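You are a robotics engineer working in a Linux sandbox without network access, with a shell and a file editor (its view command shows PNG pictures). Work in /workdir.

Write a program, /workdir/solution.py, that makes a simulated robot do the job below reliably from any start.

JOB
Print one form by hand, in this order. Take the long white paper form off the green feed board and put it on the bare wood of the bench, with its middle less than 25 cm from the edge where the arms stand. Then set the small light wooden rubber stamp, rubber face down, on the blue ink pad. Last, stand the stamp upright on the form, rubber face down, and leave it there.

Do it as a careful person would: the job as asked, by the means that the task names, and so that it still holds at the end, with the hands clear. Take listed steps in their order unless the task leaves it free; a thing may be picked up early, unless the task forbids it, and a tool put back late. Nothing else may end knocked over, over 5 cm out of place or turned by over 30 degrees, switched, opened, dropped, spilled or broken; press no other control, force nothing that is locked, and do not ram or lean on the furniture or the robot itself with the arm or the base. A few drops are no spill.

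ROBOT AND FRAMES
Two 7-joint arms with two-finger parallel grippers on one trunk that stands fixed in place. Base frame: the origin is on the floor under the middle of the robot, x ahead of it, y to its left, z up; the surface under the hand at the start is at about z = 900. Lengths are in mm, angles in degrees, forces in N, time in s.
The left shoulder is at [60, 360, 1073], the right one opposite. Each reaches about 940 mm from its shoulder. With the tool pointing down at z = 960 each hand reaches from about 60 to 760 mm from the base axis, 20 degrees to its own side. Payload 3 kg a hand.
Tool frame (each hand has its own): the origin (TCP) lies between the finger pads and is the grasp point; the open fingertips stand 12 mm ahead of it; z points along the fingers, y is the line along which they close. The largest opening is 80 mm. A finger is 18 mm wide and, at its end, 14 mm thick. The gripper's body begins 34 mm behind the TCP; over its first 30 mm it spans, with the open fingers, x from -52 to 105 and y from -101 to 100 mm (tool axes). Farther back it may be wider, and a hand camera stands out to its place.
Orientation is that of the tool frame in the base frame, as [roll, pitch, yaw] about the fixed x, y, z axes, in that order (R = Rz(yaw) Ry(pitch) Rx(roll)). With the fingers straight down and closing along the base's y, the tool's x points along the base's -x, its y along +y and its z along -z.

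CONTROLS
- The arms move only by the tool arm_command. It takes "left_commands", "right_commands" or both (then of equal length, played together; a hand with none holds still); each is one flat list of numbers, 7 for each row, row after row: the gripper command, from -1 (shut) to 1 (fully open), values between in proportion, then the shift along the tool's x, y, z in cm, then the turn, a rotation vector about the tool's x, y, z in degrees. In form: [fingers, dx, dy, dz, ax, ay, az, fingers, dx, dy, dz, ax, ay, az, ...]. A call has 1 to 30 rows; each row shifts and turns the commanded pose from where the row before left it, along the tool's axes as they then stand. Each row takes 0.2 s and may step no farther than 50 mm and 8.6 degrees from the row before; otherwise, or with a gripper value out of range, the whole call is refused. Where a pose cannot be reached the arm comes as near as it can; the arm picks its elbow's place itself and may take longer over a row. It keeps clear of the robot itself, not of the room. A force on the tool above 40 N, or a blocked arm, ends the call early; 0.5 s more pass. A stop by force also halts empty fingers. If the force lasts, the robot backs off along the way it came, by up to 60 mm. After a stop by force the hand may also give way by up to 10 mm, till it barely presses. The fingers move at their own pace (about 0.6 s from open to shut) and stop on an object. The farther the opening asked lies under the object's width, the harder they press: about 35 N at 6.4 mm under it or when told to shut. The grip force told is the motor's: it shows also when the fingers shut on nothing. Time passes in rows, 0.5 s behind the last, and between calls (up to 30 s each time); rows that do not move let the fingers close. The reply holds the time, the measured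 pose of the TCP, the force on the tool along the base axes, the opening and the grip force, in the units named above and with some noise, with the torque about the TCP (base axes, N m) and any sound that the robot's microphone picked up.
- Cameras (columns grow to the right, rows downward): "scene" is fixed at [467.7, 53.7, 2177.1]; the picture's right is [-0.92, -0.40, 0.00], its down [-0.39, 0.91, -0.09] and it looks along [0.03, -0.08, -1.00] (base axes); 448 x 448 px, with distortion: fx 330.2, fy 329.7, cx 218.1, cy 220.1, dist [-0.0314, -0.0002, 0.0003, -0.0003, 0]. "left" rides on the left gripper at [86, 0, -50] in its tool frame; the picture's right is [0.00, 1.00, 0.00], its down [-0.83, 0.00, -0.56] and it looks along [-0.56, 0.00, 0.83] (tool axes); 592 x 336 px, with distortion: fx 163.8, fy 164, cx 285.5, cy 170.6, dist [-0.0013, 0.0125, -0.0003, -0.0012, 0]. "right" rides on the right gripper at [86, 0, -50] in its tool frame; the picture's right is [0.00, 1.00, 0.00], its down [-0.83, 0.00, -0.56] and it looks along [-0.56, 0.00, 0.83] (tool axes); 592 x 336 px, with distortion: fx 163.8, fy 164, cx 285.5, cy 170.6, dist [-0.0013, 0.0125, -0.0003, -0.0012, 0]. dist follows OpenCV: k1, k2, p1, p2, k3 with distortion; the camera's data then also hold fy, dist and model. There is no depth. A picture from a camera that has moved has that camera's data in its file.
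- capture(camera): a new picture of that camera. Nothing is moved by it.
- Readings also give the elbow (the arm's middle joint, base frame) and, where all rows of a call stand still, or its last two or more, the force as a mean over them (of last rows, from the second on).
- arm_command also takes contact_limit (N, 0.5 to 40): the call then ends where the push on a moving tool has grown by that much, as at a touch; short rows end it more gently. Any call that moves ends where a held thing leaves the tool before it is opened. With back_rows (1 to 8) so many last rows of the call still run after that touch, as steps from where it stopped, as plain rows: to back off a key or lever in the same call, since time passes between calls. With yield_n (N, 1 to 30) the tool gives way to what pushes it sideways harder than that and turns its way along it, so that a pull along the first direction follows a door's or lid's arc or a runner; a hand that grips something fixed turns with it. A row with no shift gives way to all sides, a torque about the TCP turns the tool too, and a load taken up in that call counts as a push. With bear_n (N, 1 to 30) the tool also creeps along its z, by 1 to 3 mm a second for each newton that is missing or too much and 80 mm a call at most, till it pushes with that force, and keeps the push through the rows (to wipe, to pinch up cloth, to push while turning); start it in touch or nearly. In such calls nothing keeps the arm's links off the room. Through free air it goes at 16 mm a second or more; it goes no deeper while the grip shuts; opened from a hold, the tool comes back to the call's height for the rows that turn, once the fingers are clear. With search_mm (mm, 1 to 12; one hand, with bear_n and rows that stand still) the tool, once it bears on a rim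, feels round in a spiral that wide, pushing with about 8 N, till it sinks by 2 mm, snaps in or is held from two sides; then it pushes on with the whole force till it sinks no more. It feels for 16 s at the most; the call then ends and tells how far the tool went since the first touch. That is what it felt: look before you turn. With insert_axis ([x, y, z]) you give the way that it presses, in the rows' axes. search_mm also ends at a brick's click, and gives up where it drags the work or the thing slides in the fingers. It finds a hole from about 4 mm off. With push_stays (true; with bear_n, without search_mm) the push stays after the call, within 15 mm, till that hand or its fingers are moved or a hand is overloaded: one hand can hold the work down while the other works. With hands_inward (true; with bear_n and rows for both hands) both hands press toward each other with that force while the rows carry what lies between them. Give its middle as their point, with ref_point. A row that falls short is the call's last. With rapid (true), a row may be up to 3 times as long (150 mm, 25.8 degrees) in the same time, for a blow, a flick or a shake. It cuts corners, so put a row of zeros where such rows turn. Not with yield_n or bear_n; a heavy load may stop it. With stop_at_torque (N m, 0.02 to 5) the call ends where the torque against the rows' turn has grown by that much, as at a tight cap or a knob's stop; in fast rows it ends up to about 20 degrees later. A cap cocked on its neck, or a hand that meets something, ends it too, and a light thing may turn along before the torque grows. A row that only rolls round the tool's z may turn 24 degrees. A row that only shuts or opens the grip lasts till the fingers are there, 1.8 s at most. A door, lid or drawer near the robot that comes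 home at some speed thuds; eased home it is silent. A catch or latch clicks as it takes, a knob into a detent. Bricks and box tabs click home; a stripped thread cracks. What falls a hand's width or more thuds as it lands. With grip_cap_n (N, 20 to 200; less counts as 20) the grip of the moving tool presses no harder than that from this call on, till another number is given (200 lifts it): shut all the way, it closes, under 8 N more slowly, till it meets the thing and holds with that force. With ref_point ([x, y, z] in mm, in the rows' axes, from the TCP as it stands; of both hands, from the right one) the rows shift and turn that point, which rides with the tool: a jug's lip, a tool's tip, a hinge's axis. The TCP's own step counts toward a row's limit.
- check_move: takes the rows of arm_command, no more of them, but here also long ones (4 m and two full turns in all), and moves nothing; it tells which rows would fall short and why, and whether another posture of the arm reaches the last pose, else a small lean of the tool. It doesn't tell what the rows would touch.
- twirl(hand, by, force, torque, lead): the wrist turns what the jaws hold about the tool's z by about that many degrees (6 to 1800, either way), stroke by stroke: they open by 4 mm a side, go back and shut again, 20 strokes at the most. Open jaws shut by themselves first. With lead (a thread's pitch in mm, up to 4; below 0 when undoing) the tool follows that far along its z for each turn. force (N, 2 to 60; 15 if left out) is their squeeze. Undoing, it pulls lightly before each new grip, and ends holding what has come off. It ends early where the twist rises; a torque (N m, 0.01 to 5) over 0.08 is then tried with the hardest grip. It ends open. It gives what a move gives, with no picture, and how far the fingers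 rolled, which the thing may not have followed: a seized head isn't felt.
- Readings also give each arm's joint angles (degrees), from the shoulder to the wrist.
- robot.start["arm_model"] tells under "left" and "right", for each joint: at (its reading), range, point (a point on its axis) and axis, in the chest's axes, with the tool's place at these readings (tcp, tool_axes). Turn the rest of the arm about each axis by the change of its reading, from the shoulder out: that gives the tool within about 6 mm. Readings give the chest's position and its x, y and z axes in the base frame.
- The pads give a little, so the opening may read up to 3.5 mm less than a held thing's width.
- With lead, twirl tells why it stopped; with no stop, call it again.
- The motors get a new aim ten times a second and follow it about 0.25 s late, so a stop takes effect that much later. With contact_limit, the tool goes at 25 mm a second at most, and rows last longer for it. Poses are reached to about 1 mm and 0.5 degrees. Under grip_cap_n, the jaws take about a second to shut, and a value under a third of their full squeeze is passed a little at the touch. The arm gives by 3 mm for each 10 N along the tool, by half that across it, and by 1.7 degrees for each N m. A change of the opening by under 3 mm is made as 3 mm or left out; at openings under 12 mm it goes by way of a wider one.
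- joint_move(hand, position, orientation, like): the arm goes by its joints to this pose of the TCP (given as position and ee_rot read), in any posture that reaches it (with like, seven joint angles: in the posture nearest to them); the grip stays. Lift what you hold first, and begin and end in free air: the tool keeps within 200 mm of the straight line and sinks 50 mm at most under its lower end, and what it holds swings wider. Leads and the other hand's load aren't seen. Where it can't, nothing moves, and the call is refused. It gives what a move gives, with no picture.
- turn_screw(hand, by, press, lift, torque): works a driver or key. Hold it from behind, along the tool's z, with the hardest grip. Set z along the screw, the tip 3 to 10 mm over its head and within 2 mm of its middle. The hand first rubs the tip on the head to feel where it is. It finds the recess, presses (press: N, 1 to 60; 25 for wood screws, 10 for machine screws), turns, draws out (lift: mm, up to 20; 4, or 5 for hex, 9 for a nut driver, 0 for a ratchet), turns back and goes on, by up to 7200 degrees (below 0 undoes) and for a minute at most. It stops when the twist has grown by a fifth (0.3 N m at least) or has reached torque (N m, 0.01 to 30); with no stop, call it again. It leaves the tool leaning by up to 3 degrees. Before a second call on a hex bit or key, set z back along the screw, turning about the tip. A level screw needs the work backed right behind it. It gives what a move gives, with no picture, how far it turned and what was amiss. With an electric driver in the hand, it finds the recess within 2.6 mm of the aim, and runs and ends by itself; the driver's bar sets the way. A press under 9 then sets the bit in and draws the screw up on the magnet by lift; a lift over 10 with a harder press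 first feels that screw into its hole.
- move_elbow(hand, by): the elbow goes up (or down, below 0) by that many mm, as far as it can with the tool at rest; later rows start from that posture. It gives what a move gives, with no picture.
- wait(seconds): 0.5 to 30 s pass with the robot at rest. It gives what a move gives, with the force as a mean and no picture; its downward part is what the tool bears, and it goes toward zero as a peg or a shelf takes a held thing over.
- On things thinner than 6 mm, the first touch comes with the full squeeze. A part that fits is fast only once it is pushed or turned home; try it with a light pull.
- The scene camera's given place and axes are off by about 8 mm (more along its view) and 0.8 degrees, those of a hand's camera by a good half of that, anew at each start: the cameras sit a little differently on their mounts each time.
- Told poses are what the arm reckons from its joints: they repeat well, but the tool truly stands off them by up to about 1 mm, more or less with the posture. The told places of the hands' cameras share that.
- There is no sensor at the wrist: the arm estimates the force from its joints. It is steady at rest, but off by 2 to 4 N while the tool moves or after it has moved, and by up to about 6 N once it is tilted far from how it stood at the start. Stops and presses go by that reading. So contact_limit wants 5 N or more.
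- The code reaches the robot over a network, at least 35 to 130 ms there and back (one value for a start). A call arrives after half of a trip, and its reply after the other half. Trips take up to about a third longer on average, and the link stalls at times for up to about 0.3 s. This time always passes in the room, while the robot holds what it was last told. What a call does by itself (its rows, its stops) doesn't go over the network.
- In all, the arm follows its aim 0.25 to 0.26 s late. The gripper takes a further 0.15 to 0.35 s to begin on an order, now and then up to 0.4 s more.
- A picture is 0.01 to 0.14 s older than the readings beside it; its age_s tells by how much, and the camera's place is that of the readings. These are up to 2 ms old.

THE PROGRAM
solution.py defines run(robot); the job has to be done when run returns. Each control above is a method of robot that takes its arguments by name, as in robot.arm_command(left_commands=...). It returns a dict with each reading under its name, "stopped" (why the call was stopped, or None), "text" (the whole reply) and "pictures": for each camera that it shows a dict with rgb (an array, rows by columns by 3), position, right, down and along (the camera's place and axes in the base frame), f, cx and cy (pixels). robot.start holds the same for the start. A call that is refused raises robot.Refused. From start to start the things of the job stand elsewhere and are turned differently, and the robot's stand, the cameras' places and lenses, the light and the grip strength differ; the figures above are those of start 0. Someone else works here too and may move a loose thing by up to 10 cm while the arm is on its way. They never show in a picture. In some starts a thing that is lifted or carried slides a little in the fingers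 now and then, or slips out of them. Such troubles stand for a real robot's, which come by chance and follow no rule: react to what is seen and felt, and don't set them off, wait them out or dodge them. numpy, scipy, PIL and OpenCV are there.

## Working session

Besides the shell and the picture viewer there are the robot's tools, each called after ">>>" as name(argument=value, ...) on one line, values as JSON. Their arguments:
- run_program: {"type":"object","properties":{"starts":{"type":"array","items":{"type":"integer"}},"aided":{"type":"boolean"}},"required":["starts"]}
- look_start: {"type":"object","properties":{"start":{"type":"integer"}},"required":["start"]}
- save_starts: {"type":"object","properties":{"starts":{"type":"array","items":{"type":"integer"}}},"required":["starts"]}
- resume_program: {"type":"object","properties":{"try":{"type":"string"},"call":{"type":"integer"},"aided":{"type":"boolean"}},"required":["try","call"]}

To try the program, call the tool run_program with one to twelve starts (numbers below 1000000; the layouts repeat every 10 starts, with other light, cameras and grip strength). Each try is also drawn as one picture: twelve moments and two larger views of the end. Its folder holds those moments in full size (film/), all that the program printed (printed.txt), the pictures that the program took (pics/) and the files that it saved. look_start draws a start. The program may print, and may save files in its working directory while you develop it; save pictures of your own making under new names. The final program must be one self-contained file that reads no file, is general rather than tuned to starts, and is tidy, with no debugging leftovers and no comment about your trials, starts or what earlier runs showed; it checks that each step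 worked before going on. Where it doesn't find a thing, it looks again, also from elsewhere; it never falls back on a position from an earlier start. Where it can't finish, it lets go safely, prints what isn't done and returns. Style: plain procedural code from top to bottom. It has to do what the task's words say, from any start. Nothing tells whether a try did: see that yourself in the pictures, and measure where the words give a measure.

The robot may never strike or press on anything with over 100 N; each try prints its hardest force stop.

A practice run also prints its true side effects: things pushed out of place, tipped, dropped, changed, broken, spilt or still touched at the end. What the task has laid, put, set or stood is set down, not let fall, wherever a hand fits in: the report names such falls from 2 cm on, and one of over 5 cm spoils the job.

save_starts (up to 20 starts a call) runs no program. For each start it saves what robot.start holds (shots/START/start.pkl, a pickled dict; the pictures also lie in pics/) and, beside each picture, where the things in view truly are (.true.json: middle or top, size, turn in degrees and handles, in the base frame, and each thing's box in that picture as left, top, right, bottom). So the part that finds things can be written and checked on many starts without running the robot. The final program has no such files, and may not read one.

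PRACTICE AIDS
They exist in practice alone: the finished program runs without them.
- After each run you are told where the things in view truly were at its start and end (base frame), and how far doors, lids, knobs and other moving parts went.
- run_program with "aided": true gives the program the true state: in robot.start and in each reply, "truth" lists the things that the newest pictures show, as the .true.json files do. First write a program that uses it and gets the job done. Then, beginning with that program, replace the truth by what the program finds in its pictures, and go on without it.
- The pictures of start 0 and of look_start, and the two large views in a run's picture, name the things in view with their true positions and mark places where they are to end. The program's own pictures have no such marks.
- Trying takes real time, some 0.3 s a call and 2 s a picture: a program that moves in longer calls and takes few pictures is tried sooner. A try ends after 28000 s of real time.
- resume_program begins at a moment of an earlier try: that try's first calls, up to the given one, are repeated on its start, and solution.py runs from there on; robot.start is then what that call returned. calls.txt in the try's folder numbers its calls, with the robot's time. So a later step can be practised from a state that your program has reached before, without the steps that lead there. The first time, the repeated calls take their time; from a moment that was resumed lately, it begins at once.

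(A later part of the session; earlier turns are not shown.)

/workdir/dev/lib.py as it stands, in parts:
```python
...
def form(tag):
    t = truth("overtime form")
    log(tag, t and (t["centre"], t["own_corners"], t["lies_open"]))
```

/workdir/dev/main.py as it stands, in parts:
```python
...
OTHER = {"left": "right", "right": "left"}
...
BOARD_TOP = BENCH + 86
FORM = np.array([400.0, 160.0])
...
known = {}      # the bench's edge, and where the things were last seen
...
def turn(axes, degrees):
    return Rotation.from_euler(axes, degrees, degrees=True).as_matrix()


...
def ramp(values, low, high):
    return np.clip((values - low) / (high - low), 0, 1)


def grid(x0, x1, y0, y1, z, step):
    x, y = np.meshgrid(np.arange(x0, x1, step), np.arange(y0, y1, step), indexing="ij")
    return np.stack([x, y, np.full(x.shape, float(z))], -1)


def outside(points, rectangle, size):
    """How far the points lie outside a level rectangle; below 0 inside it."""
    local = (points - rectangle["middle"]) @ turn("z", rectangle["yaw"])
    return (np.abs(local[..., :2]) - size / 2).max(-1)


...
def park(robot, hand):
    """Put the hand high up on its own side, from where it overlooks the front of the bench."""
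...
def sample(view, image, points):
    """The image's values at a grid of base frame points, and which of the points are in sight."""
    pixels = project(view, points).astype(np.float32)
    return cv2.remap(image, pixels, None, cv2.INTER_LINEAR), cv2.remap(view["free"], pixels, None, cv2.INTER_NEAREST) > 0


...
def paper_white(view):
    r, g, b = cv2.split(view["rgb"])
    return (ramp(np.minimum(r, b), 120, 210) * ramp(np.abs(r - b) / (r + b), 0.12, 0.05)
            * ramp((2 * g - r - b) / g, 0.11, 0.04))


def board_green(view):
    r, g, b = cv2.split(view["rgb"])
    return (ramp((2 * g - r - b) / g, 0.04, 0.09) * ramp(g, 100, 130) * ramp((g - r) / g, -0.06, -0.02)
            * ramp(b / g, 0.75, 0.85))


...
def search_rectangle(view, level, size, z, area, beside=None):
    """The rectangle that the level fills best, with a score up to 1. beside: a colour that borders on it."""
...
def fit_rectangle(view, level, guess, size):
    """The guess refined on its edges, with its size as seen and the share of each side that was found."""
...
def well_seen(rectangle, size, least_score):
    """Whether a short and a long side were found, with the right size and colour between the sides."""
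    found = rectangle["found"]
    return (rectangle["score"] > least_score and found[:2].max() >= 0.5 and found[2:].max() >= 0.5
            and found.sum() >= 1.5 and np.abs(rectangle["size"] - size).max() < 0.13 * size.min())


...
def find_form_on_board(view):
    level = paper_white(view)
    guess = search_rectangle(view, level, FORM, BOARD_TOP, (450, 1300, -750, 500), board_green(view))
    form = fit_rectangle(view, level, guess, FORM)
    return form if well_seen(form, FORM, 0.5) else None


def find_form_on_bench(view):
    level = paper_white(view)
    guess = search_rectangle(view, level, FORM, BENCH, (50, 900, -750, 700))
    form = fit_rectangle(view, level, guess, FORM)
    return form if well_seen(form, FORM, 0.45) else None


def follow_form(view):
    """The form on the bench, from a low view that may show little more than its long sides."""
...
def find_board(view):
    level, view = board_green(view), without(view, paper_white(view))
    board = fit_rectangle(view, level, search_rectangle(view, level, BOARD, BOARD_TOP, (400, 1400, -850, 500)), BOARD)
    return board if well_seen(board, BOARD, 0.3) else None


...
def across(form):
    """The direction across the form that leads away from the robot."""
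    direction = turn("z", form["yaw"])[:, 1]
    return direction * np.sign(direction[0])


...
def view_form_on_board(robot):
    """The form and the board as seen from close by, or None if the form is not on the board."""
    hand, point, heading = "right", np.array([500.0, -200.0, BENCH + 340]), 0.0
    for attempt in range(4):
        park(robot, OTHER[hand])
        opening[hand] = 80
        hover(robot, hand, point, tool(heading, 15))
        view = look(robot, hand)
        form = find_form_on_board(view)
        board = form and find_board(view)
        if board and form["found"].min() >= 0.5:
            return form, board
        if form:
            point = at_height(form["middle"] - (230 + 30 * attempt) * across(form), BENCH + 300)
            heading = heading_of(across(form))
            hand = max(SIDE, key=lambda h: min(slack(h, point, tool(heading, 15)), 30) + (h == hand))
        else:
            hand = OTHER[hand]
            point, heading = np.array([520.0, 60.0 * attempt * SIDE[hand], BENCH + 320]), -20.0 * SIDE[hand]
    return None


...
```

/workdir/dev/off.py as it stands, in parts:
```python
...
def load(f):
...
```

View /workdir/dev/m.png

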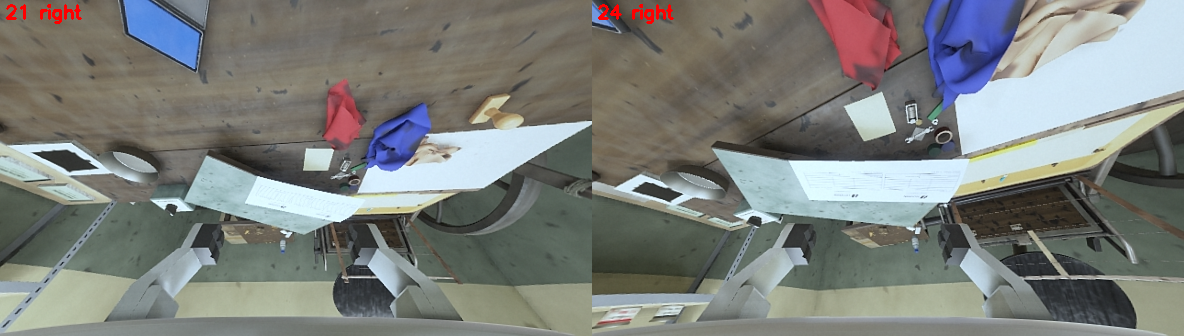

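```bash
cd /workdir
cat > dev/t16.py <<'E'
from off import *
ims=[]
for f in sorted(sum((glob.glob(f"/workdir/runs/{g}/c0[23]*.pkl") for g in sys.argv[1:]),[])):
    d=pickle.load(open(f,'rb'))
    if d['by']!='view_form_on_board': continue
    v,d=load(f); T=d['truth']['overtime form']; c=np.array(T['centre']); C=np.array(T['corners']) if 'corners' in T else None
    yaw=M.known['bench yaw']+62.5
    pts=c+M.grid(-150,151,-60,61,0,10)@M.turn('z',yaw).T; col,seen=M.sample(v,v['rgb'],pts)
    pc=np.median(col[seen],0); lv=M.paper_white(v); l,_=M.sample(v,lv,pts)
    bc,bs=M.sample(v,v['rgb'],c+M.grid(-330,-230,-20,60,0,10)@M.turn('z',yaw).T)
    g=M.search_rectangle(v,lv,M.FORM,M.BOARD_TOP,(450,1300,-750,500),M.board_green(v)); r=M.fit_rectangle(v,lv,g,M.FORM)
    e=(r['middle']-c)@M.turn('z',yaw)
    print(f[-12:-4],d['hand'][0],pc.round().astype(int),np.median(bc[bs],0).round().astype(int),f"lv {l[seen].mean():.2f} sc {r['score']:.2f} e {e[0]:.0f} {e[1]:.0f} yaw {r['yaw']-yaw:.1f}",r['size'].round(),r['found'].round(1))
E
python dev/t16.py '007*' '008*' '009*245'
```

```text
100/c021 r [210 211 215] [176 180 158] lv 1.00 sc 0.70 e 1 -2 yaw -0.7 [406. 172.] [0.6 1.  0.6 1. ]
111/c021 r [225 219 215] [165 165 146] lv 0.99 sc 0.83 e -2 0 yaw 0.6 [397. 170.] [0.6 1.  1.  0.8]
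122/c021 r [225 221 217] [160 164 148] lv 1.00 sc 0.81 e -2 0 yaw 0.3 [397. 170.] [0.6 1.  0.9 1. ]
133/c021 r [232 224 220] [166 171 155] lv 1.00 sc 0.69 e 0 -1 yaw -0.7 [403. 170.] [0.2 1.  0.6 1. ]
133/c024 r [254 246 241] [188 193 175] lv 1.00 sc 0.74 e -3 1 yaw 0.3 [404. 170.] [0.9 1.  0.9 1. ]
144/c021 r [246 240 239] [165 167 149] lv 1.00 sc 0.67 e -8 -0 yaw 0.1 [388. 173.] [0.2 1.  1.  1. ]
144/c025 l [222 224 225] [201 202 175] lv 1.00 sc 0.76 e -4 -0 yaw -0.0 [404. 171.] [0.6 1.  0.8 1. ]
155/c021 r [218 224 223] [160 164 148] lv 1.00 sc 0.73 e -1 1 yaw -0.4 [402. 170.] [0.4 1.  0.8 1. ]
155/c024 r [238 236 235] [172 176 158] lv 1.00 sc 0.77 e -2 0 yaw -0.9 [404. 170.] [0.8 1.  0.8 1. ]
166/c021 r [232 223 216] [167 167 149] lv 0.99 sc 0.81 e -5 0 yaw 0.2 [396. 170.] [0.7 1.  0.9 1. ]
177/c021 r [225 220 214] [157 159 144] lv 0.99 sc 0.78 e -2 -0 yaw 0.9 [399. 171.] [0.6 1.  1.  0.8]
188/c021 r [231 221 213] [167 167 149] lv 0.99 sc 0.84 e -2 0 yaw 0.4 [396. 168.] [0.8 1.  0.8 1. ]
199/c021 r [249 247 248] [171 177 163] lv 1.00 sc 0.68 e -0 0 yaw 0.6 [404. 172.] [0.4 1.  1.  0.8]
199/c025 l [229 224 216] [181 178 159] lv 0.98 sc 0.75 e -3 0 yaw 0.2 [401. 169.] [0.8 1.  0.8 1. ]
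200/c021 r [226 220 215] [151 154 137] lv 0.99 sc 0.78 e -7 -1 yaw 0.4 [388. 169.] [0.4 1.  0.8 1. ]
200/c024 r [250 243 238] [171 173 154] lv 0.99 sc 0.81 e -3 -2 yaw 0.0 [403. 170.] [0.8 1.  0.8 1. ]
213/c021 r [236 230 225] [152 158 142] lv 1.00 sc 0.71 e -10 0 yaw -0.8 [382. 168.] [0.2 1.  0.7 1. ]
213/c024 r [264 257 250] [174 180 161] lv 1.00 sc 0.83 e -2 2 yaw -0.1 [400. 167.] [0.8 1.  0.8 1. ]
226/c021 r [232 226 221] [160 165 148] lv 0.99 sc 0.83 e -3 4 yaw 0.4 [395. 168.] [0.8 1.  0.8 1. ]
237/c021 r [244 237 231] [162 164 146] lv 1.00 sc 0.80 e 0 0 yaw 0.0 [402. 171.] [0.5 1.  0.9 1. ]
245/c021 r [232 228 211] [170 177 163] lv 0.75 sc 0.51 e -11 3 yaw 0.6 [386. 169.] [0.3 0.8 0.9 0.4]
245/c024 r [243 238 225] [187 192 179] lv 0.89 sc 0.62 e 5 1 yaw -0.1 [382. 171.] [0.6 0.4 1.  1. ]
245/c027 r [243 238 218] [186 192 179] lv 0.62 sc 0.39 e -5 1 yaw 0.7 [400. 172.] [0.6 0.1 1.  0.4]
245/c031 l [230 229 218] [175 183 170] lv 0.94 sc 0.55 e -1 -0 yaw 2.6 [396. 181.] [1.  0.2 0.9 0.4]
```

```bash
cd /workdir && python - <<'E'
s=open('dev/main.py').read()
def rep(a,b,n=1):
    global s
    assert s.count(a)==n,(s.count(a),a)
    s=s.replace(a,b)
rep('''ramp(np.abs(r - b) / (r + b), 0.12, 0.05)
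            * ramp((2 * g - r - b) / g, 0.11, 0.04))''','''ramp(np.abs(r - b) / (r + b), 0.15, 0.08)
            * ramp((2 * g - r - b) / g, 0.15, 0.07))''')
rep('''    return (ramp((2 * g - r - b) / g, 0.04, 0.09) * ramp(g, 100, 130) * ramp((g - r) / g, -0.06, -0.02)
            * ramp(b / g, 0.75, 0.85))''','''    return (ramp((2 * g - r - b) / g, 0.03, 0.07) * ramp(g, 100, 130) * ramp(g, 235, 210)
            * ramp((g - r) / g, -0.07, -0.03) * ramp(b / g, 0.73, 0.83))''')
rep('''        if board and form["found"].min() >= 0.5:''','''        if board and (attempt or form["found"].min() >= 0.5):''')
rep('''    for attempt in range(4):
        park(robot, OTHER[hand])''','''    for attempt in range(5):
        park(robot, OTHER[hand])''')
open('dev/main.py','w').write(s)
t=open('dev/t16.py').read()
t=t.replace("""pc.round().astype(int),np.median(bc[bs],0).round().astype(int),""","").replace("r['found'].round(1))","r['found'].round(1),(lambda b: b and (round(b['score'],2),b['found'].round(1).tolist(),round(float(M.outside(c-80*M.across({'yaw':yaw}),b,b['size'])))))(M.find_board(v)))")
open('dev/t16.py','w').write(t)
E
python dev/t16.py '007*' '008*' '009*245' | sed 's/lv [0-9.]* //'
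cat > dev/t17.py <<'E'
from off import *
a=[];b=[]
for f in sorted(sum((glob.glob(f"/workdir/runs/{g}/c[0-9]*.pkl") for g in sys.argv[1:]),[])):
    d=pickle.load(open(f,'rb')); h=d['hand']; r=d['readings']; P=np.array(r[h+'_position'])
    if d['by']=='view_form_on_bench':
        v,d=load(f); x=M.find_form_on_bench(v); a.append([np.nan]*4 if x is None else [x['score'],*x['size'],x['found'].min()])
    elif 'form' in d['known'] and d['by']=='carry_stamp' and np.linalg.norm((P-d['known']['form']['middle'])[:2])<70:
        v,d=load(f); x=M.follow_form(v); b.append([np.nan]*4 if x is None else [x['score'],x['size'][1],x['found'][2:].min(),np.linalg.norm(x['middle']-d['known']['form']['middle'])])
for q in a,b: print(len(q),np.percentile(q,[0,100],axis=0).round(2).T.tolist())
E
python dev/t17.py '007*' '008*' '009*'
```

```text
100/c021 r sc 0.65 e 1 -3 yaw -0.9 [408. 175.] [0.6 1.  0.6 0.8] (0.6, [0.6, 1.0, 0.2, 1.0], 46)
111/c021 r sc 0.76 e -1 -0 yaw -0.0 [399. 168.] [0.6 1.  0.7 1. ] (0.61, [0.6, 1.0, 0.2, 1.0], 45)
122/c021 r sc 0.74 e -1 0 yaw 0.3 [401. 170.] [0.7 1.  0.8 1. ] (0.62, [0.6, 1.0, 0.2, 1.0], 44)
133/c021 r sc 0.62 e 0 -0 yaw 0.1 [402. 170.] [0.2 1.  0.7 0.8] (0.59, [0.6, 1.0, 0.2, 0.8], 46)
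133/c024 r sc 0.61 e -1 -0 yaw 0.4 [404. 172.] [0.5 0.5 0.9 1. ] (0.55, [0.7, 1.0, 0.2, 0.6], 49)
144/c021 r sc 0.59 e -6 -0 yaw 0.1 [393. 173.] [0.2 1.  0.9 0.8] (0.61, [0.6, 1.0, 0.2, 1.0], 46)
144/c025 l sc 0.67 e -4 -1 yaw 0.1 [406. 173.] [0.6 1.  0.8 1. ] (0.57, [0.6, 1.0, 0.2, 0.8], 44)
155/c021 r sc 0.65 e -2 1 yaw 0.1 [402. 172.] [0.4 1.  0.8 0.8] (0.57, [0.6, 1.0, 0.2, 0.8], 44)
155/c024 r sc 0.67 e -2 0 yaw -0.8 [406. 171.] [0.6 1.  0.8 1. ] (0.57, [0.6, 1.0, 0.2, 0.7], 45)
166/c021 r sc 0.74 e -3 1 yaw 0.3 [399. 169.] [0.8 1.  0.8 1. ] (0.61, [0.6, 1.0, 0.2, 1.0], 45)
177/c021 r sc 0.71 e -1 -0 yaw -0.1 [401. 168.] [0.6 1.  0.8 1. ] (0.56, [0.6, 1.0, 0.2, 0.8], 46)
188/c021 r sc 0.77 e -1 1 yaw 0.7 [398. 168.] [0.8 1.  0.8 1. ] (0.64, [0.6, 1.0, 0.2, 1.0], 45)
199/c021 r sc 0.57 e 0 -0 yaw 0.5 [406. 172.] [0.4 1.  1.  0.8] (0.59, [0.4, 1.0, 0.2, 1.0], 45)
199/c025 l sc 0.65 e -2 0 yaw -0.1 [401. 168.] [0.6 1.  0.8 1. ] (0.59, [0.6, 1.0, 0.2, 0.9], 45)
200/c021 r sc 0.72 e -6 -1 yaw 0.2 [390. 169.] [0.4 1.  0.8 1. ] (0.61, [0.6, 1.0, 0.2, 1.0], 47)
200/c024 r sc 0.72 e -2 -2 yaw -0.2 [405. 170.] [0.8 1.  0.8 1. ] (0.59, [0.6, 1.0, 0.2, 0.8], 48)
213/c021 r sc 0.64 e -9 -1 yaw -0.8 [386. 169.] [0.1 1.  0.7 1. ] (0.59, [0.6, 1.0, 0.2, 1.0], 47)
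213/c024 r sc 0.74 e -1 1 yaw -0.8 [404. 168.] [0.6 1.  0.8 1. ] (0.56, [0.6, 1.0, 0.2, 0.7], 45)
226/c021 r sc 0.77 e -1 3 yaw 0.3 [399. 169.] [0.8 1.  0.8 1. ] (0.62, [0.6, 1.0, 0.2, 1.0], 41)
237/c021 r sc 0.75 e 0 -0 yaw 0.2 [402. 172.] [0.6 1.  0.8 1. ] (0.57, [0.6, 1.0, 0.2, 0.8], 45)
245/c021 r sc 0.61 e -9 3 yaw -0.1 [391. 167.] [0.3 1.  0.8 0.8] (0.58, [0.6, 1.0, 0.2, 1.0], 45)
245/c024 r sc 0.61 e -3 1 yaw -0.2 [400. 170.] [0.6 0.2 0.9 1. ] (0.56, [0.6, 1.0, 0.2, 0.7], 45)
245/c027 r sc 0.58 e -4 1 yaw -0.4 [402. 169.] [0.6 0.4 0.8 1. ] (0.55, [0.6, 1.0, 0.2, 0.6], 45)
245/c031 l sc 0.53 e -2 -0 yaw 2.4 [398. 181.] [1.  0.2 0.8 0.4] (0.45, [0.6, 0.9, 0.2, 0.5], 45)
16 [[0.82, 0.95], [398.36, 402.38], [159.17, 162.28], [1.0, 1.0]]
13 [[0.34, 0.59], [159.05, 161.16], [0.45, 0.6], [0.08, 5.04]]
```

```bash
cd /workdir && python - <<'E'
s=open('dev/main.py').read()
a='''    level = paper_white(view)
    guess = search_rectangle(view, level, FORM, BOARD_TOP, (450, 1300, -750, 500), board_green(view))
    form = fit_rectangle(view, level, guess, FORM)
    return form if well_seen(form, FORM, 0.5) else None'''
b='''    level = paper_white(view) ** 2   # squared, since the pale board is half white itself
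    guess = search_rectangle(view, level, FORM, BOARD_TOP, (450, 1300, -750, 500), board_green(view))
    form = fit_rectangle(view, level, guess, FORM)
    return form if well_seen(form, FORM, 0.45) else None'''
assert a in s
open('dev/main.py','w').write(s.replace(a,b))
t=open('dev/t16.py').read().replace("lv=M.paper_white(v);","lv=M.paper_white(v)**2;")
open('dev/t16.py','w').write(t)
E
python dev/t16.py '007*' '008*' '009*245' | awk '{printf "%s/%s,%s,%s ", $6,$8,$9,$11} END{print ""}'
cat dev/main.py dev/harness.py > solution.py; cp dev/main.py dev/main_v2.py
```

```text
0.71/0,-3,-1.2 0.83/-2,0,-0.1 0.82/-2,1,0.4 0.70/-0,0,-0.1 0.70/-2,0,0.3 0.66/-6,0,-0.3 0.74/-4,-1,0.0 0.74/-2,1,-0.7 0.76/-2,1,-0.9 0.83/-3,1,0.2 0.80/-1,0,-0.1 0.85/-1,1,0.9 0.66/0,-1,0.1 0.75/-2,1,0.0 0.78/-6,-1,0.0 0.80/-2,-1,0.2 0.70/-9,-0,-0.9 0.80/-1,2,-0.3 0.83/-2,4,0.2 0.81/-0,0,0.3 0.70/-10,2,-0.4 0.70/-4,1,-0.6 0.65/-4,1,-0.9 0.57/-2,-1,2.5 
```

>>> run_program(starts=[245,3001,3012,3023,3034,3045,3056,3067,3078,3089,3090,3101], aided=true)

```text
start 245: the program ran to its end; ended at 383 s after 322 calls; force stops 0; side effects: none; picture: runs/010_start245/film.png
truly, at the start (base frame, mm): overtime form middle [908.0, -125.0, 985.0], its own corners [[916.0, 88.0, 964.0], [755.0, -277.0, 986.0], [902.0, -341.0, 987.0], [1060.0, 27.0, 986.0]], 100% lying open; front bench strip top [388.0, -79.0, 900.0], turned -85.0 degrees; rubber stamp middle [602.0, 260.0, 939.0], turned -171.0 degrees; stamp pad top [463.0, -403.0, 914.0], turned 59.0 degrees; rag middle [731.0, 193.0, 913.0], its own corners [[733.0, 210.0, 901.0], [732.0, 111.0, 900.0], [718.0, 221.0, 922.0], [750.0, 304.0, 900.0]], 26% lying open; rag middle [704.0, 80.0, 919.0], its own corners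 [[717.0, 88.0, 900.0], [800.0, 46.0, 920.0], [761.0, 92.0, 958.0], [592.0, 116.0, 900.0]], 26% lying open; ink pad middle [432.0, -385.0, 908.0], turned 59.0 degrees; rag middle [638.0, -58.0, 918.0], its own corners [[641.0, -55.0, 900.0], [677.0, -4.0, 914.0], [643.0, -11.0, 918.0], [534.0, -75.0, 903.0]], 20% lying open; plastic spacer middle [805.0, 43.0, 903.0], turned -52.0 degrees; numbering head middle [785.0, -11.0, 912.0], turned -97.0 degrees; brass plug middle [819.0, -1.0, 903.0], turned -65.0 degrees; tape roll middle [873.0, 46.0, 909.0], turned -85.0 degrees; small spanner middle [853.0, -7.0, 905.0], turned -75.0 degrees; lead spacer middle [853.0, -7.0, 902.0], turned -35.0 degrees
truly, at the end (base frame, mm): overtime form middle [383.0, 100.0, 900.0], its own corners [[284.0, 292.0, 900.0], [323.0, -107.0, 900.0], [483.0, -91.0, 900.0], [443.0, 307.0, 900.0]], 100% lying open; front bench strip top [388.0, -79.0, 900.0], turned -85.0 degrees; rubber stamp middle [462.0, -403.0, 953.0], turned 59.0 degrees; stamp pad top [463.0, -403.0, 914.0], turned 59.0 degrees; ink pad middle [432.0, -385.0, 908.0], turned 59.0 degrees
truly, parts that move: numbering head plunger slides from 0 (shut) to 2 (open) mm: -0 at the start, -0 to -0 on the way, -0 at the end; feed board turns from 0 (shut) to 35 (open) degrees: -0 at the start, -0 to -0 on the way, -0 at the end
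Stopped: the stamp could not be set on the pad. Not done: setting the stamp on the ink pad, standing the stamp on the form.

start 3001: the program ran to its end; ended at 154 s after 102 calls; force stops 0; side effects: none; picture: runs/010_start3001/film.png
truly, at the start (base frame, mm): overtime form middle [858.0, -215.0, 985.0], its own corners [[901.0, -6.0, 964.0], [683.0, -340.0, 986.0], [817.0, -426.0, 987.0], [1033.0, -90.0, 986.0]], 100% lying open; front bench strip top [353.0, -85.0, 900.0], turned -94.0 degrees; rubber stamp middle [626.0, 235.0, 939.0], turned -152.0 degrees; stamp pad top [381.0, -346.0, 914.0], turned 102.0 degrees; rag middle [691.0, 20.0, 919.0], its own corners [[705.0, 27.0, 900.0], [780.0, -28.0, 920.0], [749.0, 23.0, 958.0], [586.0, 74.0, 900.0]], 26% lying open; rag middle [736.0, 128.0, 913.0], its own corners [[741.0, 145.0, 901.0], [723.0, 47.0, 900.0], [728.0, 158.0, 922.0], [773.0, 234.0, 900.0]], 26% lying open; rag middle [603.0, -104.0, 918.0], its own corners [[607.0, -102.0, 900.0], [651.0, -57.0, 914.0], [616.0, -59.0, 918.0], [498.0, -104.0, 903.0]], 20% lying open; ink pad middle [346.0, -354.0, 908.0], turned 102.0 degrees; plastic spacer middle [784.0, -32.0, 903.0], turned -61.0 degrees; numbering head middle [756.0, -82.0, 912.0], turned -106.0 degrees
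truly, at the end (base frame, mm): overtime form middle [372.0, 107.0, 900.0], its own corners [[307.0, 313.0, 900.0], [278.0, -86.0, 900.0], [437.0, -98.0, 900.0], [467.0, 301.0, 900.0]], 100% lying open; front bench strip top [353.0, -85.0, 900.0], turned -94.0 degrees; rubber stamp middle [371.0, 109.0, 939.0], turned 92.0 degrees; stamp pad top [381.0, -346.0, 914.0], turned 102.0 degrees; ink pad middle [346.0, -354.0, 908.0], turned 102.0 degrees
truly, parts that move: feed board turns from 0 (shut) to 35 (open) degrees: -0 at the start, -0 to -0 on the way, -0 at the end; numbering head plunger slides from 0 (shut) to 2 (open) mm: -0 at the start, -0 to -0 on the way, -0 at the end
The form lies on the bench with the inked stamp standing on it.

start 3012: the program ran to its end; ended at 164 s after 103 calls; force stops 0; side effects: none; picture: runs/010_start3012/film.png
truly, at the start (base frame, mm): overtime form middle [838.0, -139.0, 985.0], its own corners [[858.0, 73.0, 964.0], [677.0, -282.0, 986.0], [820.0, -354.0, 987.0], [999.0, 4.0, 986.0]], 100% lying open; front bench strip top [322.0, -63.0, 900.0], turned -88.0 degrees; rubber stamp middle [561.0, 426.0, 939.0], turned 136.0 degrees; stamp pad top [337.0, -511.0, 914.0], turned 94.0 degrees; rag middle [680.0, 188.0, 913.0], its own corners [[683.0, 206.0, 901.0], [676.0, 107.0, 900.0], [669.0, 217.0, 922.0], [705.0, 299.0, 900.0]], 26% lying open; rag middle [647.0, 77.0, 919.0], its own corners [[660.0, 85.0, 900.0], [740.0, 39.0, 920.0], [704.0, 86.0, 958.0], [536.0, 120.0, 900.0]], 26% lying open; plastic spacer middle [745.0, 35.0, 903.0], turned -55.0 degrees; numbering head plunger middle [736.0, -20.0, 920.0], slid to -0.0 (shut 0.0, open 2.0); bolt middle [771.0, 24.0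, 906.0], turned -88.0 degrees; numbering head middle [722.0, -18.0, 912.0], turned -100.0 degrees; tape roll middle [813.0, 34.0, 909.0], turned -88.0 degrees; brass plug middle [756.0, -9.0, 903.0], turned -68.0 degrees; bottle cap middle [851.0, 41.0, 907.0], turned -88.0 degrees; rag middle [572.0, -56.0, 918.0], its own corners [[576.0, -54.0, 900.0], [615.0, -4.0, 914.0], [580.0, -10.0, 918.0], [468.0, -67.0, 903.0]], 20% lying open; small spanner middle [790.0, -18.0, 905.0], turned -78.0 degrees; lead spacer middle [790.0, -18.0, 902.0], turned -38.0 degrees
truly, at the end (base frame, mm): overtime form middle [325.0, 105.0, 900.0], its own corners [[239.0, 303.0, 900.0], [250.0, -97.0, 900.0], [410.0, -92.0, 900.0], [399.0, 308.0, 900.0]], 100% lying open; front bench strip top [322.0, -63.0, 900.0], turned -88.0 degrees; rubber stamp middle [325.0, 103.0, 939.0], turned -91.0 degrees; stamp pad top [337.0, -511.0, 914.0], turned 94.0 degrees; ink pad middle [301.0, -514.0, 908.0], turned 94.0 degrees
truly, parts that move: numbering head plunger slides from 0 (shut) to 2 (open) mm: -0 at the start, -0 to -0 on the way, -0 at the end; feed board turns from 0 (shut) to 35 (open) degrees: -0 at the start, -0 to -0 on the way, -0 at the end
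The form lies on the bench with the inked stamp standing on it.

start 3023: the program ran to its end; ended at 168 s after 106 calls; force stops 0; side effects: none; picture: runs/010_start3023/film.png
truly, at the start (base frame, mm): overtime form middle [895.0, -103.0, 985.0], its own corners [[915.0, 110.0, 964.0], [734.0, -246.0, 986.0], [877.0, -317.0, 987.0], [1055.0, 41.0, 986.0]], 100% lying open; front bench strip top [379.0, -28.0, 900.0], turned -88.0 degrees; rubber stamp middle [613.0, 293.0, 939.0], turned 93.0 degrees; stamp pad top [450.0, -531.0, 914.0], turned 2.0 degrees; rag middle [629.0, -20.0, 918.0], its own corners [[633.0, -18.0, 900.0], [671.0, 32.0, 914.0], [637.0, 26.0, 918.0], [525.0, -32.0, 903.0]], 20% lying open; rag middle [703.0, 113.0, 919.0], its own corners [[716.0, 121.0, 900.0], [797.0, 75.0, 920.0], [761.0, 123.0, 958.0], [593.0, 156.0, 900.0]], 26% lying open; rag middle [736.0, 225.0, 913.0], its own corners [[740.0, 242.0, 901.0], [732.0, 143.0, 900.0], [725.0, 254.0, 922.0], [761.0, 335.0, 900.0]], 26% lying open; ink pad middle [449.0, -495.0, 908.0], turned 2.0 degrees; numbering head middle [779.0, 18.0, 912.0], turned -100.0 degrees; plastic spacer middle [802.0, 71.0, 903.0], turned -55.0 degrees; packing board middle [766.0, -68.0, 902.0], its own corners [[719.0, -23.0, 900.0], [714.0, -108.0, 900.0], [814.0, -114.0, 900.0], [819.0, -29.0, 900.0]], 100% lying open; brass plug middle [813.0, 27.0, 903.0], turned -68.0 degrees; small spanner middle [847.0, 19.0, 905.0], turned -78.0 degrees; lead spacer middle [847.0, 19.0, 902.0], turned -38.0 degrees
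truly, at the end (base frame, mm): overtime form middle [397.0, 30.0, 901.0], its own corners [[299.0, 221.0, 900.0], [336.0, -175.0, 911.0], [495.0, -162.0, 904.0], [458.0, 237.0, 900.0]], 100% lying open; front bench strip top [379.0, -28.0, 900.0], turned -88.0 degrees; rubber stamp middle [397.0, 29.0, 939.0], turned 98.0 degrees; stamp pad top [450.0, -531.0, 914.0], turned 2.0 degrees
truly, parts that move: numbering head plunger slides from 0 (shut) to 2 (open) mm: -0 at the start, -0 to -0 on the way, -0 at the end; feed board turns from 0 (shut) to 35 (open) degrees: -0 at the start, -0 to -0 on the way, -0 at the end; press switch turns from 0 (shut) to 90 (open) degrees: 0 at the start, 0 to 0 on the way, 0 at the end
The form lies on the bench with the inked stamp standing on it.

start 3034: the program ran to its end; ended at 159 s after 101 calls; force stops 0; side effects: none; picture: runs/010_start3034/film.png
truly, at the start (base frame, mm): overtime form middle [876.0, -39.0, 985.0], its own corners [[904.0, 173.0, 964.0], [709.0, -175.0, 986.0], [849.0, -252.0, 987.0], [1042.0, 98.0, 986.0]], 100% lying open; front bench strip top [363.0, 58.0, 900.0], turned -91.0 degrees; rubber stamp middle [524.0, 203.0, 939.0], turned 45.0 degrees; stamp pad top [375.0, -403.0, 914.0], turned 105.0 degrees; rag middle [613.0, 55.0, 918.0], its own corners [[617.0, 57.0, 900.0], [658.0, 105.0, 914.0], [623.0, 101.0, 918.0], [509.0, 48.0, 903.0]], 20% lying open; rag middle [693.0, 185.0, 919.0], its own corners [[707.0, 192.0, 900.0], [785.0, 143.0, 920.0], [751.0, 192.0, 958.0], [585.0, 232.0, 900.0]], 26% lying open; rag middle [731.0, 295.0, 913.0], its own corners [[735.0, 312.0, 901.0], [724.0, 214.0, 900.0], [721.0, 324.0, 922.0], [761.0, 404.0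, 900.0]], 26% lying open; ink pad middle [340.0, -413.0, 908.0], turned 105.0 degrees; wash dish middle [696.0, -571.0, 919.0], turned -91.0 degrees; numbering head middle [765.0, 87.0, 912.0], turned -103.0 degrees; numbering head plunger middle [778.0, 84.0, 920.0], slid to -0.0 (shut 0.0, open 2.0); plastic spacer middle [790.0, 139.0, 903.0], turned -57.0 degrees; press switch middle [882.0, -548.0, 978.0], turned to 0.0 degrees (shut 0.0, open 90.0); packing board middle [749.0, 1.0, 902.0], its own corners [[703.0, 48.0, 900.0], [695.0, -37.0, 900.0], [794.0, -46.0, 900.0], [803.0, 38.0, 900.0]], 100% lying open; feed board middle [898.0, -166.0, 975.0], turned to -0.0 degrees (shut 0.0, open 35.0)
truly, at the end (base frame, mm): overtime form middle [370.0, 32.0, 900.0], its own corners [[285.0, 229.0, 900.0], [296.0, -170.0, 900.0], [456.0, -166.0, 900.0], [445.0, 234.0, 900.0]], 100% lying open; front bench strip top [363.0, 58.0, 900.0], turned -91.0 degrees; rubber stamp middle [368.0, 31.0, 939.0], turned -89.0 degrees; stamp pad top [375.0, -403.0, 914.0], turned 105.0 degrees; ink pad middle [340.0, -413.0, 908.0], turned 105.0 degrees
truly, parts that move: numbering head plunger slides from 0 (shut) to 2 (open) mm: -0 at the start, -0 to -0 on the way, -0 at the end; press switch turns from 0 (shut) to 90 (open) degrees: 0 at the start, 0 to 0 on the way, 0 at the end; feed board turns from 0 (shut) to 35 (open) degrees: -0 at the start, -0 to -0 on the way, -0 at the end
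The form lies on the bench with the inked stamp standing on it.

start 3045: the program ran to its end; ended at 163 s after 105 calls; force stops 0; side effects: none; picture: runs/010_start3045/film.png
truly, at the start (base frame, mm): overtime form middle [908.0, -125.0, 985.0], its own corners [[916.0, 88.0, 964.0], [755.0, -277.0, 986.0], [902.0, -341.0, 987.0], [1060.0, 27.0, 986.0]], 100% lying open; front bench strip top [388.0, -79.0, 900.0], turned -85.0 degrees; rubber stamp middle [602.0, 260.0, 939.0], turned -171.0 degrees; stamp pad top [463.0, -403.0, 914.0], turned 59.0 degrees; rag middle [704.0, 80.0, 919.0], its own corners [[717.0, 88.0, 900.0], [800.0, 46.0, 920.0], [761.0, 92.0, 958.0], [592.0, 116.0, 900.0]], 26% lying open; rag middle [731.0, 193.0, 913.0], its own corners [[733.0, 210.0, 901.0], [732.0, 111.0, 900.0], [718.0, 221.0, 922.0], [750.0, 304.0, 900.0]], 26% lying open; ink pad middle [432.0, -385.0, 908.0], turned 59.0 degrees; rag middle [638.0, -58.0, 918.0], its own corners [[641.0, -55.0, 900.0], [677.0, -4.0, 914.0], [643.0, -11.0, 918.0], [534.0, -75.0, 903.0]], 20% lying open; plastic spacer middle [805.0, 43.0, 903.0], turned -52.0 degrees; feed board middle [942.0, -250.0, 975.0], turned to -0.0 degrees (shut 0.0, open 35.0); numbering head middle [785.0, -11.0, 912.0], turned -97.0 degrees; packing board middle [778.0, -98.0, 902.0], its own corners [[728.0, -56.0, 900.0], [728.0, -141.0, 900.0], [828.0, -141.0, 900.0], [828.0, -56.0, 900.0]], 100% lying open; tape roll middle [873.0, 46.0, 909.0], turned -85.0 degrees; small spanner middle [853.0, -7.0, 905.0], turned -75.0 degrees; lead spacer middle [853.0, -7.0, 902.0], turned -35.0 degrees
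truly, at the end (base frame, mm): overtime form middle [382.0, 99.0, 900.0], its own corners [[285.0, 292.0, 900.0], [318.0, -107.0, 900.0], [478.0, -94.0, 900.0], [445.0, 305.0, 900.0]], 100% lying open; front bench strip top [388.0, -79.0, 900.0], turned -85.0 degrees; rubber stamp middle [380.0, 101.0, 939.0], turned 101.0 degrees; stamp pad top [463.0, -403.0, 914.0], turned 59.0 degrees; ink pad middle [432.0, -385.0, 908.0], turned 59.0 degrees
truly, parts that move: feed board turns from 0 (shut) to 35 (open) degrees: -0 at the start, -0 to -0 on the way, -0 at the end; numbering head plunger slides from 0 (shut) to 2 (open) mm: -0 at the start, -0 to -0 on the way, -0 at the end
The form lies on the bench with the inked stamp standing on it.

start 3056: the program ran to its end; ended at 135 s after 83 calls; force stops 0; side effects: none; picture: runs/010_start3056/film.png
truly, at the start (base frame, mm): overtime form middle [829.0, -195.0, 985.0], its own corners [[852.0, 17.0, 964.0], [665.0, -335.0, 986.0], [807.0, -409.0, 987.0], [992.0, -55.0, 986.0]], 100% lying open; front bench strip top [314.0, -110.0, 900.0], turned -89.0 degrees; rubber stamp middle [515.0, 161.0, 939.0], turned 118.0 degrees; stamp pad top [419.0, -529.0, 914.0], turned 139.0 degrees; ink pad middle [396.0, -556.0, 908.0], turned 139.0 degrees; rag middle [641.0, 25.0, 919.0], its own corners [[654.0, 32.0, 900.0], [734.0, -16.0, 920.0], [699.0, 33.0, 958.0], [531.0, 69.0, 900.0]], 26% lying open; rag middle [564.0, -107.0, 918.0], its own corners [[568.0, -105.0, 900.0], [608.0, -56.0, 914.0], [573.0, -61.0, 918.0], [460.0, -117.0, 903.0]], 20% lying open; feed board middle [854.0, -321.0, 975.0], turned to -0.0 degrees (shut 0.0, open 35.0); rag middle [676.0, 135.0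, 913.0], its own corners [[680.0, 153.0, 901.0], [671.0, 54.0, 900.0], [665.0, 165.0, 922.0], [703.0, 245.0, 900.0]], 26% lying open; packing board middle [701.0, -158.0, 902.0], its own corners [[654.0, -112.0, 900.0], [648.0, -197.0, 900.0], [748.0, -204.0, 900.0], [754.0, -120.0, 900.0]], 100% lying open
truly, at the end (base frame, mm): overtime form middle [321.0, 100.0, 900.0], its own corners [[237.0, 298.0, 900.0], [244.0, -102.0, 900.0], [404.0, -99.0, 900.0], [397.0, 301.0, 900.0]], 100% lying open; front bench strip top [314.0, -110.0, 900.0], turned -89.0 degrees; rubber stamp middle [320.0, 98.0, 939.0], turned 96.0 degrees; stamp pad top [419.0, -529.0, 914.0], turned 139.0 degrees; ink pad middle [396.0, -556.0, 908.0], turned 139.0 degrees
truly, parts that move: feed board turns from 0 (shut) to 35 (open) degrees: -0 at the start, -0 to -0 on the way, -0 at the end; numbering head plunger slides from 0 (shut) to 2 (open) mm: -0 at the start, -0 to -0 on the way, -0 at the end; press switch turns from 0 (shut) to 90 (open) degrees: 0 at the start, 0 to 0 on the way, 0 at the end
The form lies on the bench with the inked stamp standing on it.

start 3067: the program ran to its end; ended at 158 s after 102 calls; force stops 0; side effects: none; picture: runs/010_start3067/film.png
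truly, at the start (base frame, mm): overtime form middle [873.0, -202.0, 985.0], its own corners [[917.0, 7.0, 964.0], [697.0, -326.0, 986.0], [831.0, -413.0, 987.0], [1049.0, -78.0, 986.0]], 100% lying open; front bench strip top [369.0, -69.0, 900.0], turned -95.0 degrees; rubber stamp middle [618.0, 345.0, 939.0], turned -40.0 degrees; stamp pad top [469.0, -336.0, 914.0], turned 14.0 degrees; rag middle [753.0, 141.0, 913.0], its own corners [[758.0, 158.0, 901.0], [740.0, 61.0, 900.0], [745.0, 171.0, 922.0], [790.0, 248.0, 900.0]], 26% lying open; rag middle [707.0, 34.0, 919.0], its own corners [[721.0, 41.0, 900.0], [796.0, -14.0, 920.0], [766.0, 37.0, 958.0], [603.0, 89.0, 900.0]], 26% lying open; ink pad middle [460.0, -301.0, 908.0], turned 14.0 degrees; rag middle [618.0, -89.0, 918.0], its own corners [[622.0, -88.0, 900.0], [667.0, -43.0, 914.0], [631.0, -44.0, 918.0], [514.0, -89.0, 903.0]], 20% lying open; plastic spacer middle [800.0, -19.0, 903.0], turned -61.0 degrees; numbering head middle [772.0, -69.0, 912.0], turned -107.0 degrees; bolt middle [825.0, -32.0, 906.0], turned -95.0 degrees; packing board middle [749.0, -153.0, 902.0], its own corners [[707.0, -103.0, 900.0], [693.0, -187.0, 900.0], [791.0, -204.0, 900.0], [806.0, -120.0, 900.0]], 100% lying open; brass plug middle [807.0, -64.0, 903.0], turned -75.0 degrees; tape roll middle [868.0, -27.0, 909.0], turned -95.0 degrees; small spanner middle [839.0, -76.0, 905.0], turned -85.0 degrees; feed board middle [886.0, -330.0, 975.0], turned to -0.0 degrees (shut 0.0, open 35.0)
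truly, at the end (base frame, mm): overtime form middle [392.0, 105.0, 900.0], its own corners [[328.0, 310.0, 900.0], [296.0, -88.0, 900.0], [455.0, -101.0, 900.0], [488.0, 297.0, 900.0]], 100% lying open; front bench strip top [369.0, -69.0, 900.0], turned -95.0 degrees; rubber stamp middle [390.0, 99.0, 939.0], turned -90.0 degrees; stamp pad top [469.0, -336.0, 914.0], turned 14.0 degrees; ink pad middle [460.0, -301.0, 908.0], turned 14.0 degrees
truly, parts that move: feed board turns from 0 (shut) to 35 (open) degrees: -0 at the start, -0 to -0 on the way, -0 at the end; numbering head plunger slides from 0 (shut) to 2 (open) mm: -0 at the start, -0 to -0 on the way, -0 at the end
The form lies on the bench with the inked stamp standing on it.

start 3078: the program ran to its end; ended at 180 s after 115 calls; force stops 0; side effects: none; picture: runs/010_start3078/film.png
truly, at the start (base frame, mm): overtime form middle [806.0, -197.0, 985.0], its own corners [[830.0, 15.0, 964.0], [642.0, -337.0, 986.0], [784.0, -411.0, 987.0], [970.0, -57.0, 986.0]], 100% lying open; front bench strip top [292.0, -111.0, 900.0], turned -89.0 degrees; rubber stamp middle [538.0, 258.0, 939.0], turned 56.0 degrees; stamp pad top [324.0, -573.0, 914.0], turned 123.0 degrees; rag middle [542.0, -109.0, 918.0], its own corners [[546.0, -107.0, 900.0], [585.0, -58.0, 914.0], [551.0, -63.0, 918.0], [437.0, -118.0, 903.0]], 20% lying open; rag middle [619.0, 23.0, 919.0], its own corners [[632.0, 31.0, 900.0], [712.0, -17.0, 920.0], [677.0, 31.0, 958.0], [509.0, 68.0, 900.0]], 26% lying open; ink pad middle [293.0, -592.0, 908.0], turned 123.0 degrees; packing board middle [678.0, -160.0, 902.0], its own corners [[632.0, -114.0, 900.0], [625.0, -199.0, 900.0],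 [725.0, -206.0, 900.0], [731.0, -122.0, 900.0]], 100% lying open; rag middle [654.0, 134.0, 913.0], its own corners [[658.0, 151.0, 901.0], [648.0, 52.0, 900.0], [644.0, 163.0, 922.0], [681.0, 243.0, 900.0]], 26% lying open; numbering head middle [693.0, -74.0, 912.0], turned -101.0 degrees; feed board middle [831.0, -324.0, 975.0], turned to -0.0 degrees (shut 0.0, open 35.0)
truly, at the end (base frame, mm): overtime form middle [300.0, 99.0, 900.0], its own corners [[219.0, 299.0, 900.0], [221.0, -101.0, 900.0], [381.0, -100.0, 900.0], [379.0, 300.0, 900.0]], 100% lying open; front bench strip top [292.0, -111.0, 900.0], turned -89.0 degrees; rubber stamp middle [301.0, 99.0, 939.0], turned 92.0 degrees; stamp pad top [324.0, -573.0, 914.0], turned 123.0 degrees; ink pad middle [293.0, -592.0, 908.0], turned 123.0 degrees
truly, parts that move: feed board turns from 0 (shut) to 35 (open) degrees: -0 at the start, -0 to -0 on the way, -0 at the end; numbering head plunger slides from 0 (shut) to 2 (open) mm: -0 at the start, -0 to -0 on the way, -0 at the end
The form lies on the bench with the inked stamp standing on it.

start 3089: the program ran to its end; ended at 132 s after 86 calls; force stops 0; side effects: none; picture: runs/010_start3089/film.png
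truly, at the start (base frame, mm): overtime form middle [859.0, 9.0, 985.0], its own corners [[894.0, 220.0, 964.0], [689.0, -122.0, 986.0], [827.0, -203.0, 987.0], [1030.0, 141.0, 986.0]], 100% lying open; front bench strip top [350.0, 120.0, 900.0], turned -92.0 degrees; rubber stamp middle [591.0, 438.0, 939.0], turned -47.0 degrees; stamp pad top [356.0, -299.0, 914.0], turned -93.0 degrees; rag middle [600.0, 111.0, 918.0], its own corners [[604.0, 112.0, 900.0], [646.0, 159.0, 914.0], [611.0, 156.0, 918.0], [495.0, 106.0, 903.0]], 20% lying open; rag middle [683.0, 238.0, 919.0], its own corners [[697.0, 245.0, 900.0], [774.0, 193.0, 920.0], [742.0, 243.0, 958.0], [576.0, 288.0, 900.0]], 26% lying open; rag middle [724.0, 347.0, 913.0], its own corners [[729.0, 364.0, 901.0], [714.0, 266.0, 900.0], [715.0, 377.0, 922.0], [757.0, 455.0, 900.0]], 26% lying open; feed board middle [878.0, -118.0, 975.0], turned to -0.0 degrees (shut 0.0, open 35.0); numbering head middle [752.0, 138.0, 912.0], turned -104.0 degrees; packing board middle [734.0, 53.0, 902.0], its own corners [[690.0, 101.0, 900.0], [679.0, 17.0, 900.0], [778.0, 4.0, 900.0], [789.0, 88.0, 900.0]], 100% lying open; numbering head plunger middle [765.0, 135.0, 920.0], slid to -0.0 (shut 0.0, open 2.0); ink pad middle [392.0, -301.0, 908.0], turned -93.0 degrees; plastic spacer middle [779.0, 189.0, 903.0], turned -59.0 degrees; small spanner middle [820.0, 134.0, 905.0], turned -82.0 degrees
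truly, at the end (base frame, mm): overtime form middle [357.0, 9.0, 900.0], its own corners [[285.0, 212.0, 900.0], [269.0, -188.0, 900.0], [429.0, -194.0, 900.0], [445.0, 205.0, 900.0]], 100% lying open; front bench strip top [350.0, 120.0, 900.0], turned -92.0 degrees; rubber stamp middle [358.0, 9.0, 939.0], turned -98.0 degrees; stamp pad top [356.0, -299.0, 914.0], turned -93.0 degrees; ink pad middle [392.0, -301.0, 908.0], turned -93.0 degrees
truly, parts that move: feed board turns from 0 (shut) to 35 (open) degrees: -0 at the start, -0 to -0 on the way, -0 at the end; numbering head plunger slides from 0 (shut) to 2 (open) mm: -0 at the start, -0 to -0 on the way, -0 at the end
The form lies on the bench with the inked stamp standing on it.

start 3090: the program ran to its end; ended at 171 s after 108 calls; force stops 0; side effects: none; picture: runs/010_start3090/film.png
truly, at the start (base frame, mm): overtime form middle [867.0, -87.0, 985.0], its own corners [[873.0, 127.0, 964.0], [715.0, -240.0, 986.0], [862.0, -302.0, 987.0], [1018.0, 66.0, 986.0]], 100% lying open; front bench strip top [347.0, -44.0, 900.0], turned -85.0 degrees; rubber stamp middle [513.0, 415.0, 939.0], turned -110.0 degrees; stamp pad top [373.0, -588.0, 914.0], turned 5.0 degrees; rag middle [662.0, 117.0, 919.0], its own corners [[674.0, 125.0, 900.0], [758.0, 84.0, 920.0], [719.0, 129.0, 958.0], [549.0, 152.0, 900.0]], 26% lying open; rag middle [688.0, 230.0, 913.0], its own corners [[690.0, 247.0, 901.0], [689.0, 148.0, 900.0], [675.0, 258.0, 922.0], [706.0, 341.0, 900.0]], 26% lying open; ink pad middle [370.0, -552.0, 908.0], turned 5.0 degrees; rag middle [596.0, -21.0, 918.0], its own corners [[600.0, -19.0, 900.0], [635.0, 33.0, 914.0], [601.0, 26.0, 918.0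], [493.0, -39.0, 903.0]], 20% lying open; numbering head middle [743.0, 27.0, 912.0], turned -97.0 degrees; plastic spacer middle [763.0, 81.0, 903.0], turned -51.0 degrees; tape roll middle [831.0, 84.0, 909.0], turned -85.0 degrees
truly, at the end (base frame, mm): overtime form middle [345.0, 35.0, 900.0], its own corners [[246.0, 226.0, 900.0], [285.0, -172.0, 900.0], [444.0, -156.0, 900.0], [405.0, 242.0, 900.0]], 100% lying open; front bench strip top [347.0, -44.0, 900.0], turned -85.0 degrees; rubber stamp middle [344.0, 38.0, 939.0], turned -82.0 degrees; stamp pad top [373.0, -588.0, 914.0], turned 5.0 degrees; ink pad middle [370.0, -552.0, 908.0], turned 5.0 degrees
truly, parts that move: feed board turns from 0 (shut) to 35 (open) degrees: -0 at the start, -0 to -0 on the way, -0 at the end; numbering head plunger slides from 0 (shut) to 2 (open) mm: -0 at the start, -0 to -0 on the way, -0 at the end
The form lies on the bench with the inked stamp standing on it.

start 3101: the program ran to its end; ended at 150 s after 98 calls; force stops 0; side effects: none; picture: runs/010_start3101/film.png
truly, at the start (base frame, mm): overtime form middle [858.0, -215.0, 985.0], its own corners [[901.0, -5.0, 964.0], [683.0, -340.0, 986.0], [818.0, -426.0, 987.0], [1033.0, -89.0, 986.0]], 100% lying open; front bench strip top [353.0, -85.0, 900.0], turned -94.0 degrees; rubber stamp middle [626.0, 235.0, 939.0], turned -152.0 degrees; stamp pad top [381.0, -346.0, 914.0], turned 102.0 degrees; rag middle [736.0, 128.0, 913.0], its own corners [[741.0, 145.0, 901.0], [723.0, 47.0, 900.0], [728.0, 158.0, 922.0], [772.0, 235.0, 900.0]], 26% lying open; rag middle [691.0, 21.0, 919.0], its own corners [[705.0, 27.0, 900.0], [780.0, -28.0, 920.0], [749.0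, 24.0, 958.0], [586.0, 75.0, 900.0]], 26% lying open; ink pad middle [346.0, -354.0, 908.0], turned 102.0 degrees; rag middle [603.0, -104.0, 918.0], its own corners [[607.0, -102.0, 900.0], [651.0, -57.0, 914.0], [616.0, -59.0, 918.0], [498.0, -104.0, 903.0]], 20% lying open; plastic spacer middle [784.0, -32.0, 903.0], turned -61.0 degrees; numbering head middle [756.0, -82.0, 912.0], turned -106.0 degrees; numbering head plunger middle [769.0, -86.0, 920.0], slid to -0.0 (shut 0.0, open 2.0); bolt middle [809.0, -45.0, 906.0], turned -94.0 degrees; brass plug middle [791.0, -77.0, 903.0], turned -74.0 degrees; tape roll middle [852.0, -40.0, 909.0], turned -94.0 degrees; small spanner middle [824.0, -89.0, 905.0], turned -84.0 degrees; lead spacer middle [824.0, -89.0, 902.0], turned -44.0 degrees
truly, at the end (base frame, mm): overtime form middle [378.0, 104.0, 900.0], its own corners [[315.0, 310.0, 900.0], [282.0, -88.0, 900.0], [441.0, -101.0, 900.0], [474.0, 297.0, 900.0]], 100% lying open; front bench strip top [353.0, -85.0, 900.0], turned -94.0 degrees; rubber stamp middle [378.0, 105.0, 939.0], turned 91.0 degrees; stamp pad top [381.0, -346.0, 914.0], turned 102.0 degrees; ink pad middle [346.0, -354.0, 908.0], turned 102.0 degrees
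truly, parts that move: numbering head plunger slides from 0 (shut) to 2 (open) mm: -0 at the start, -0 to -0 on the way, -0 at the end; feed board turns from 0 (shut) to 35 (open) degrees: -0 at the start, -0 to -0 on the way, -0 at the end
The form lies on the bench with the inked stamp standing on it.
```

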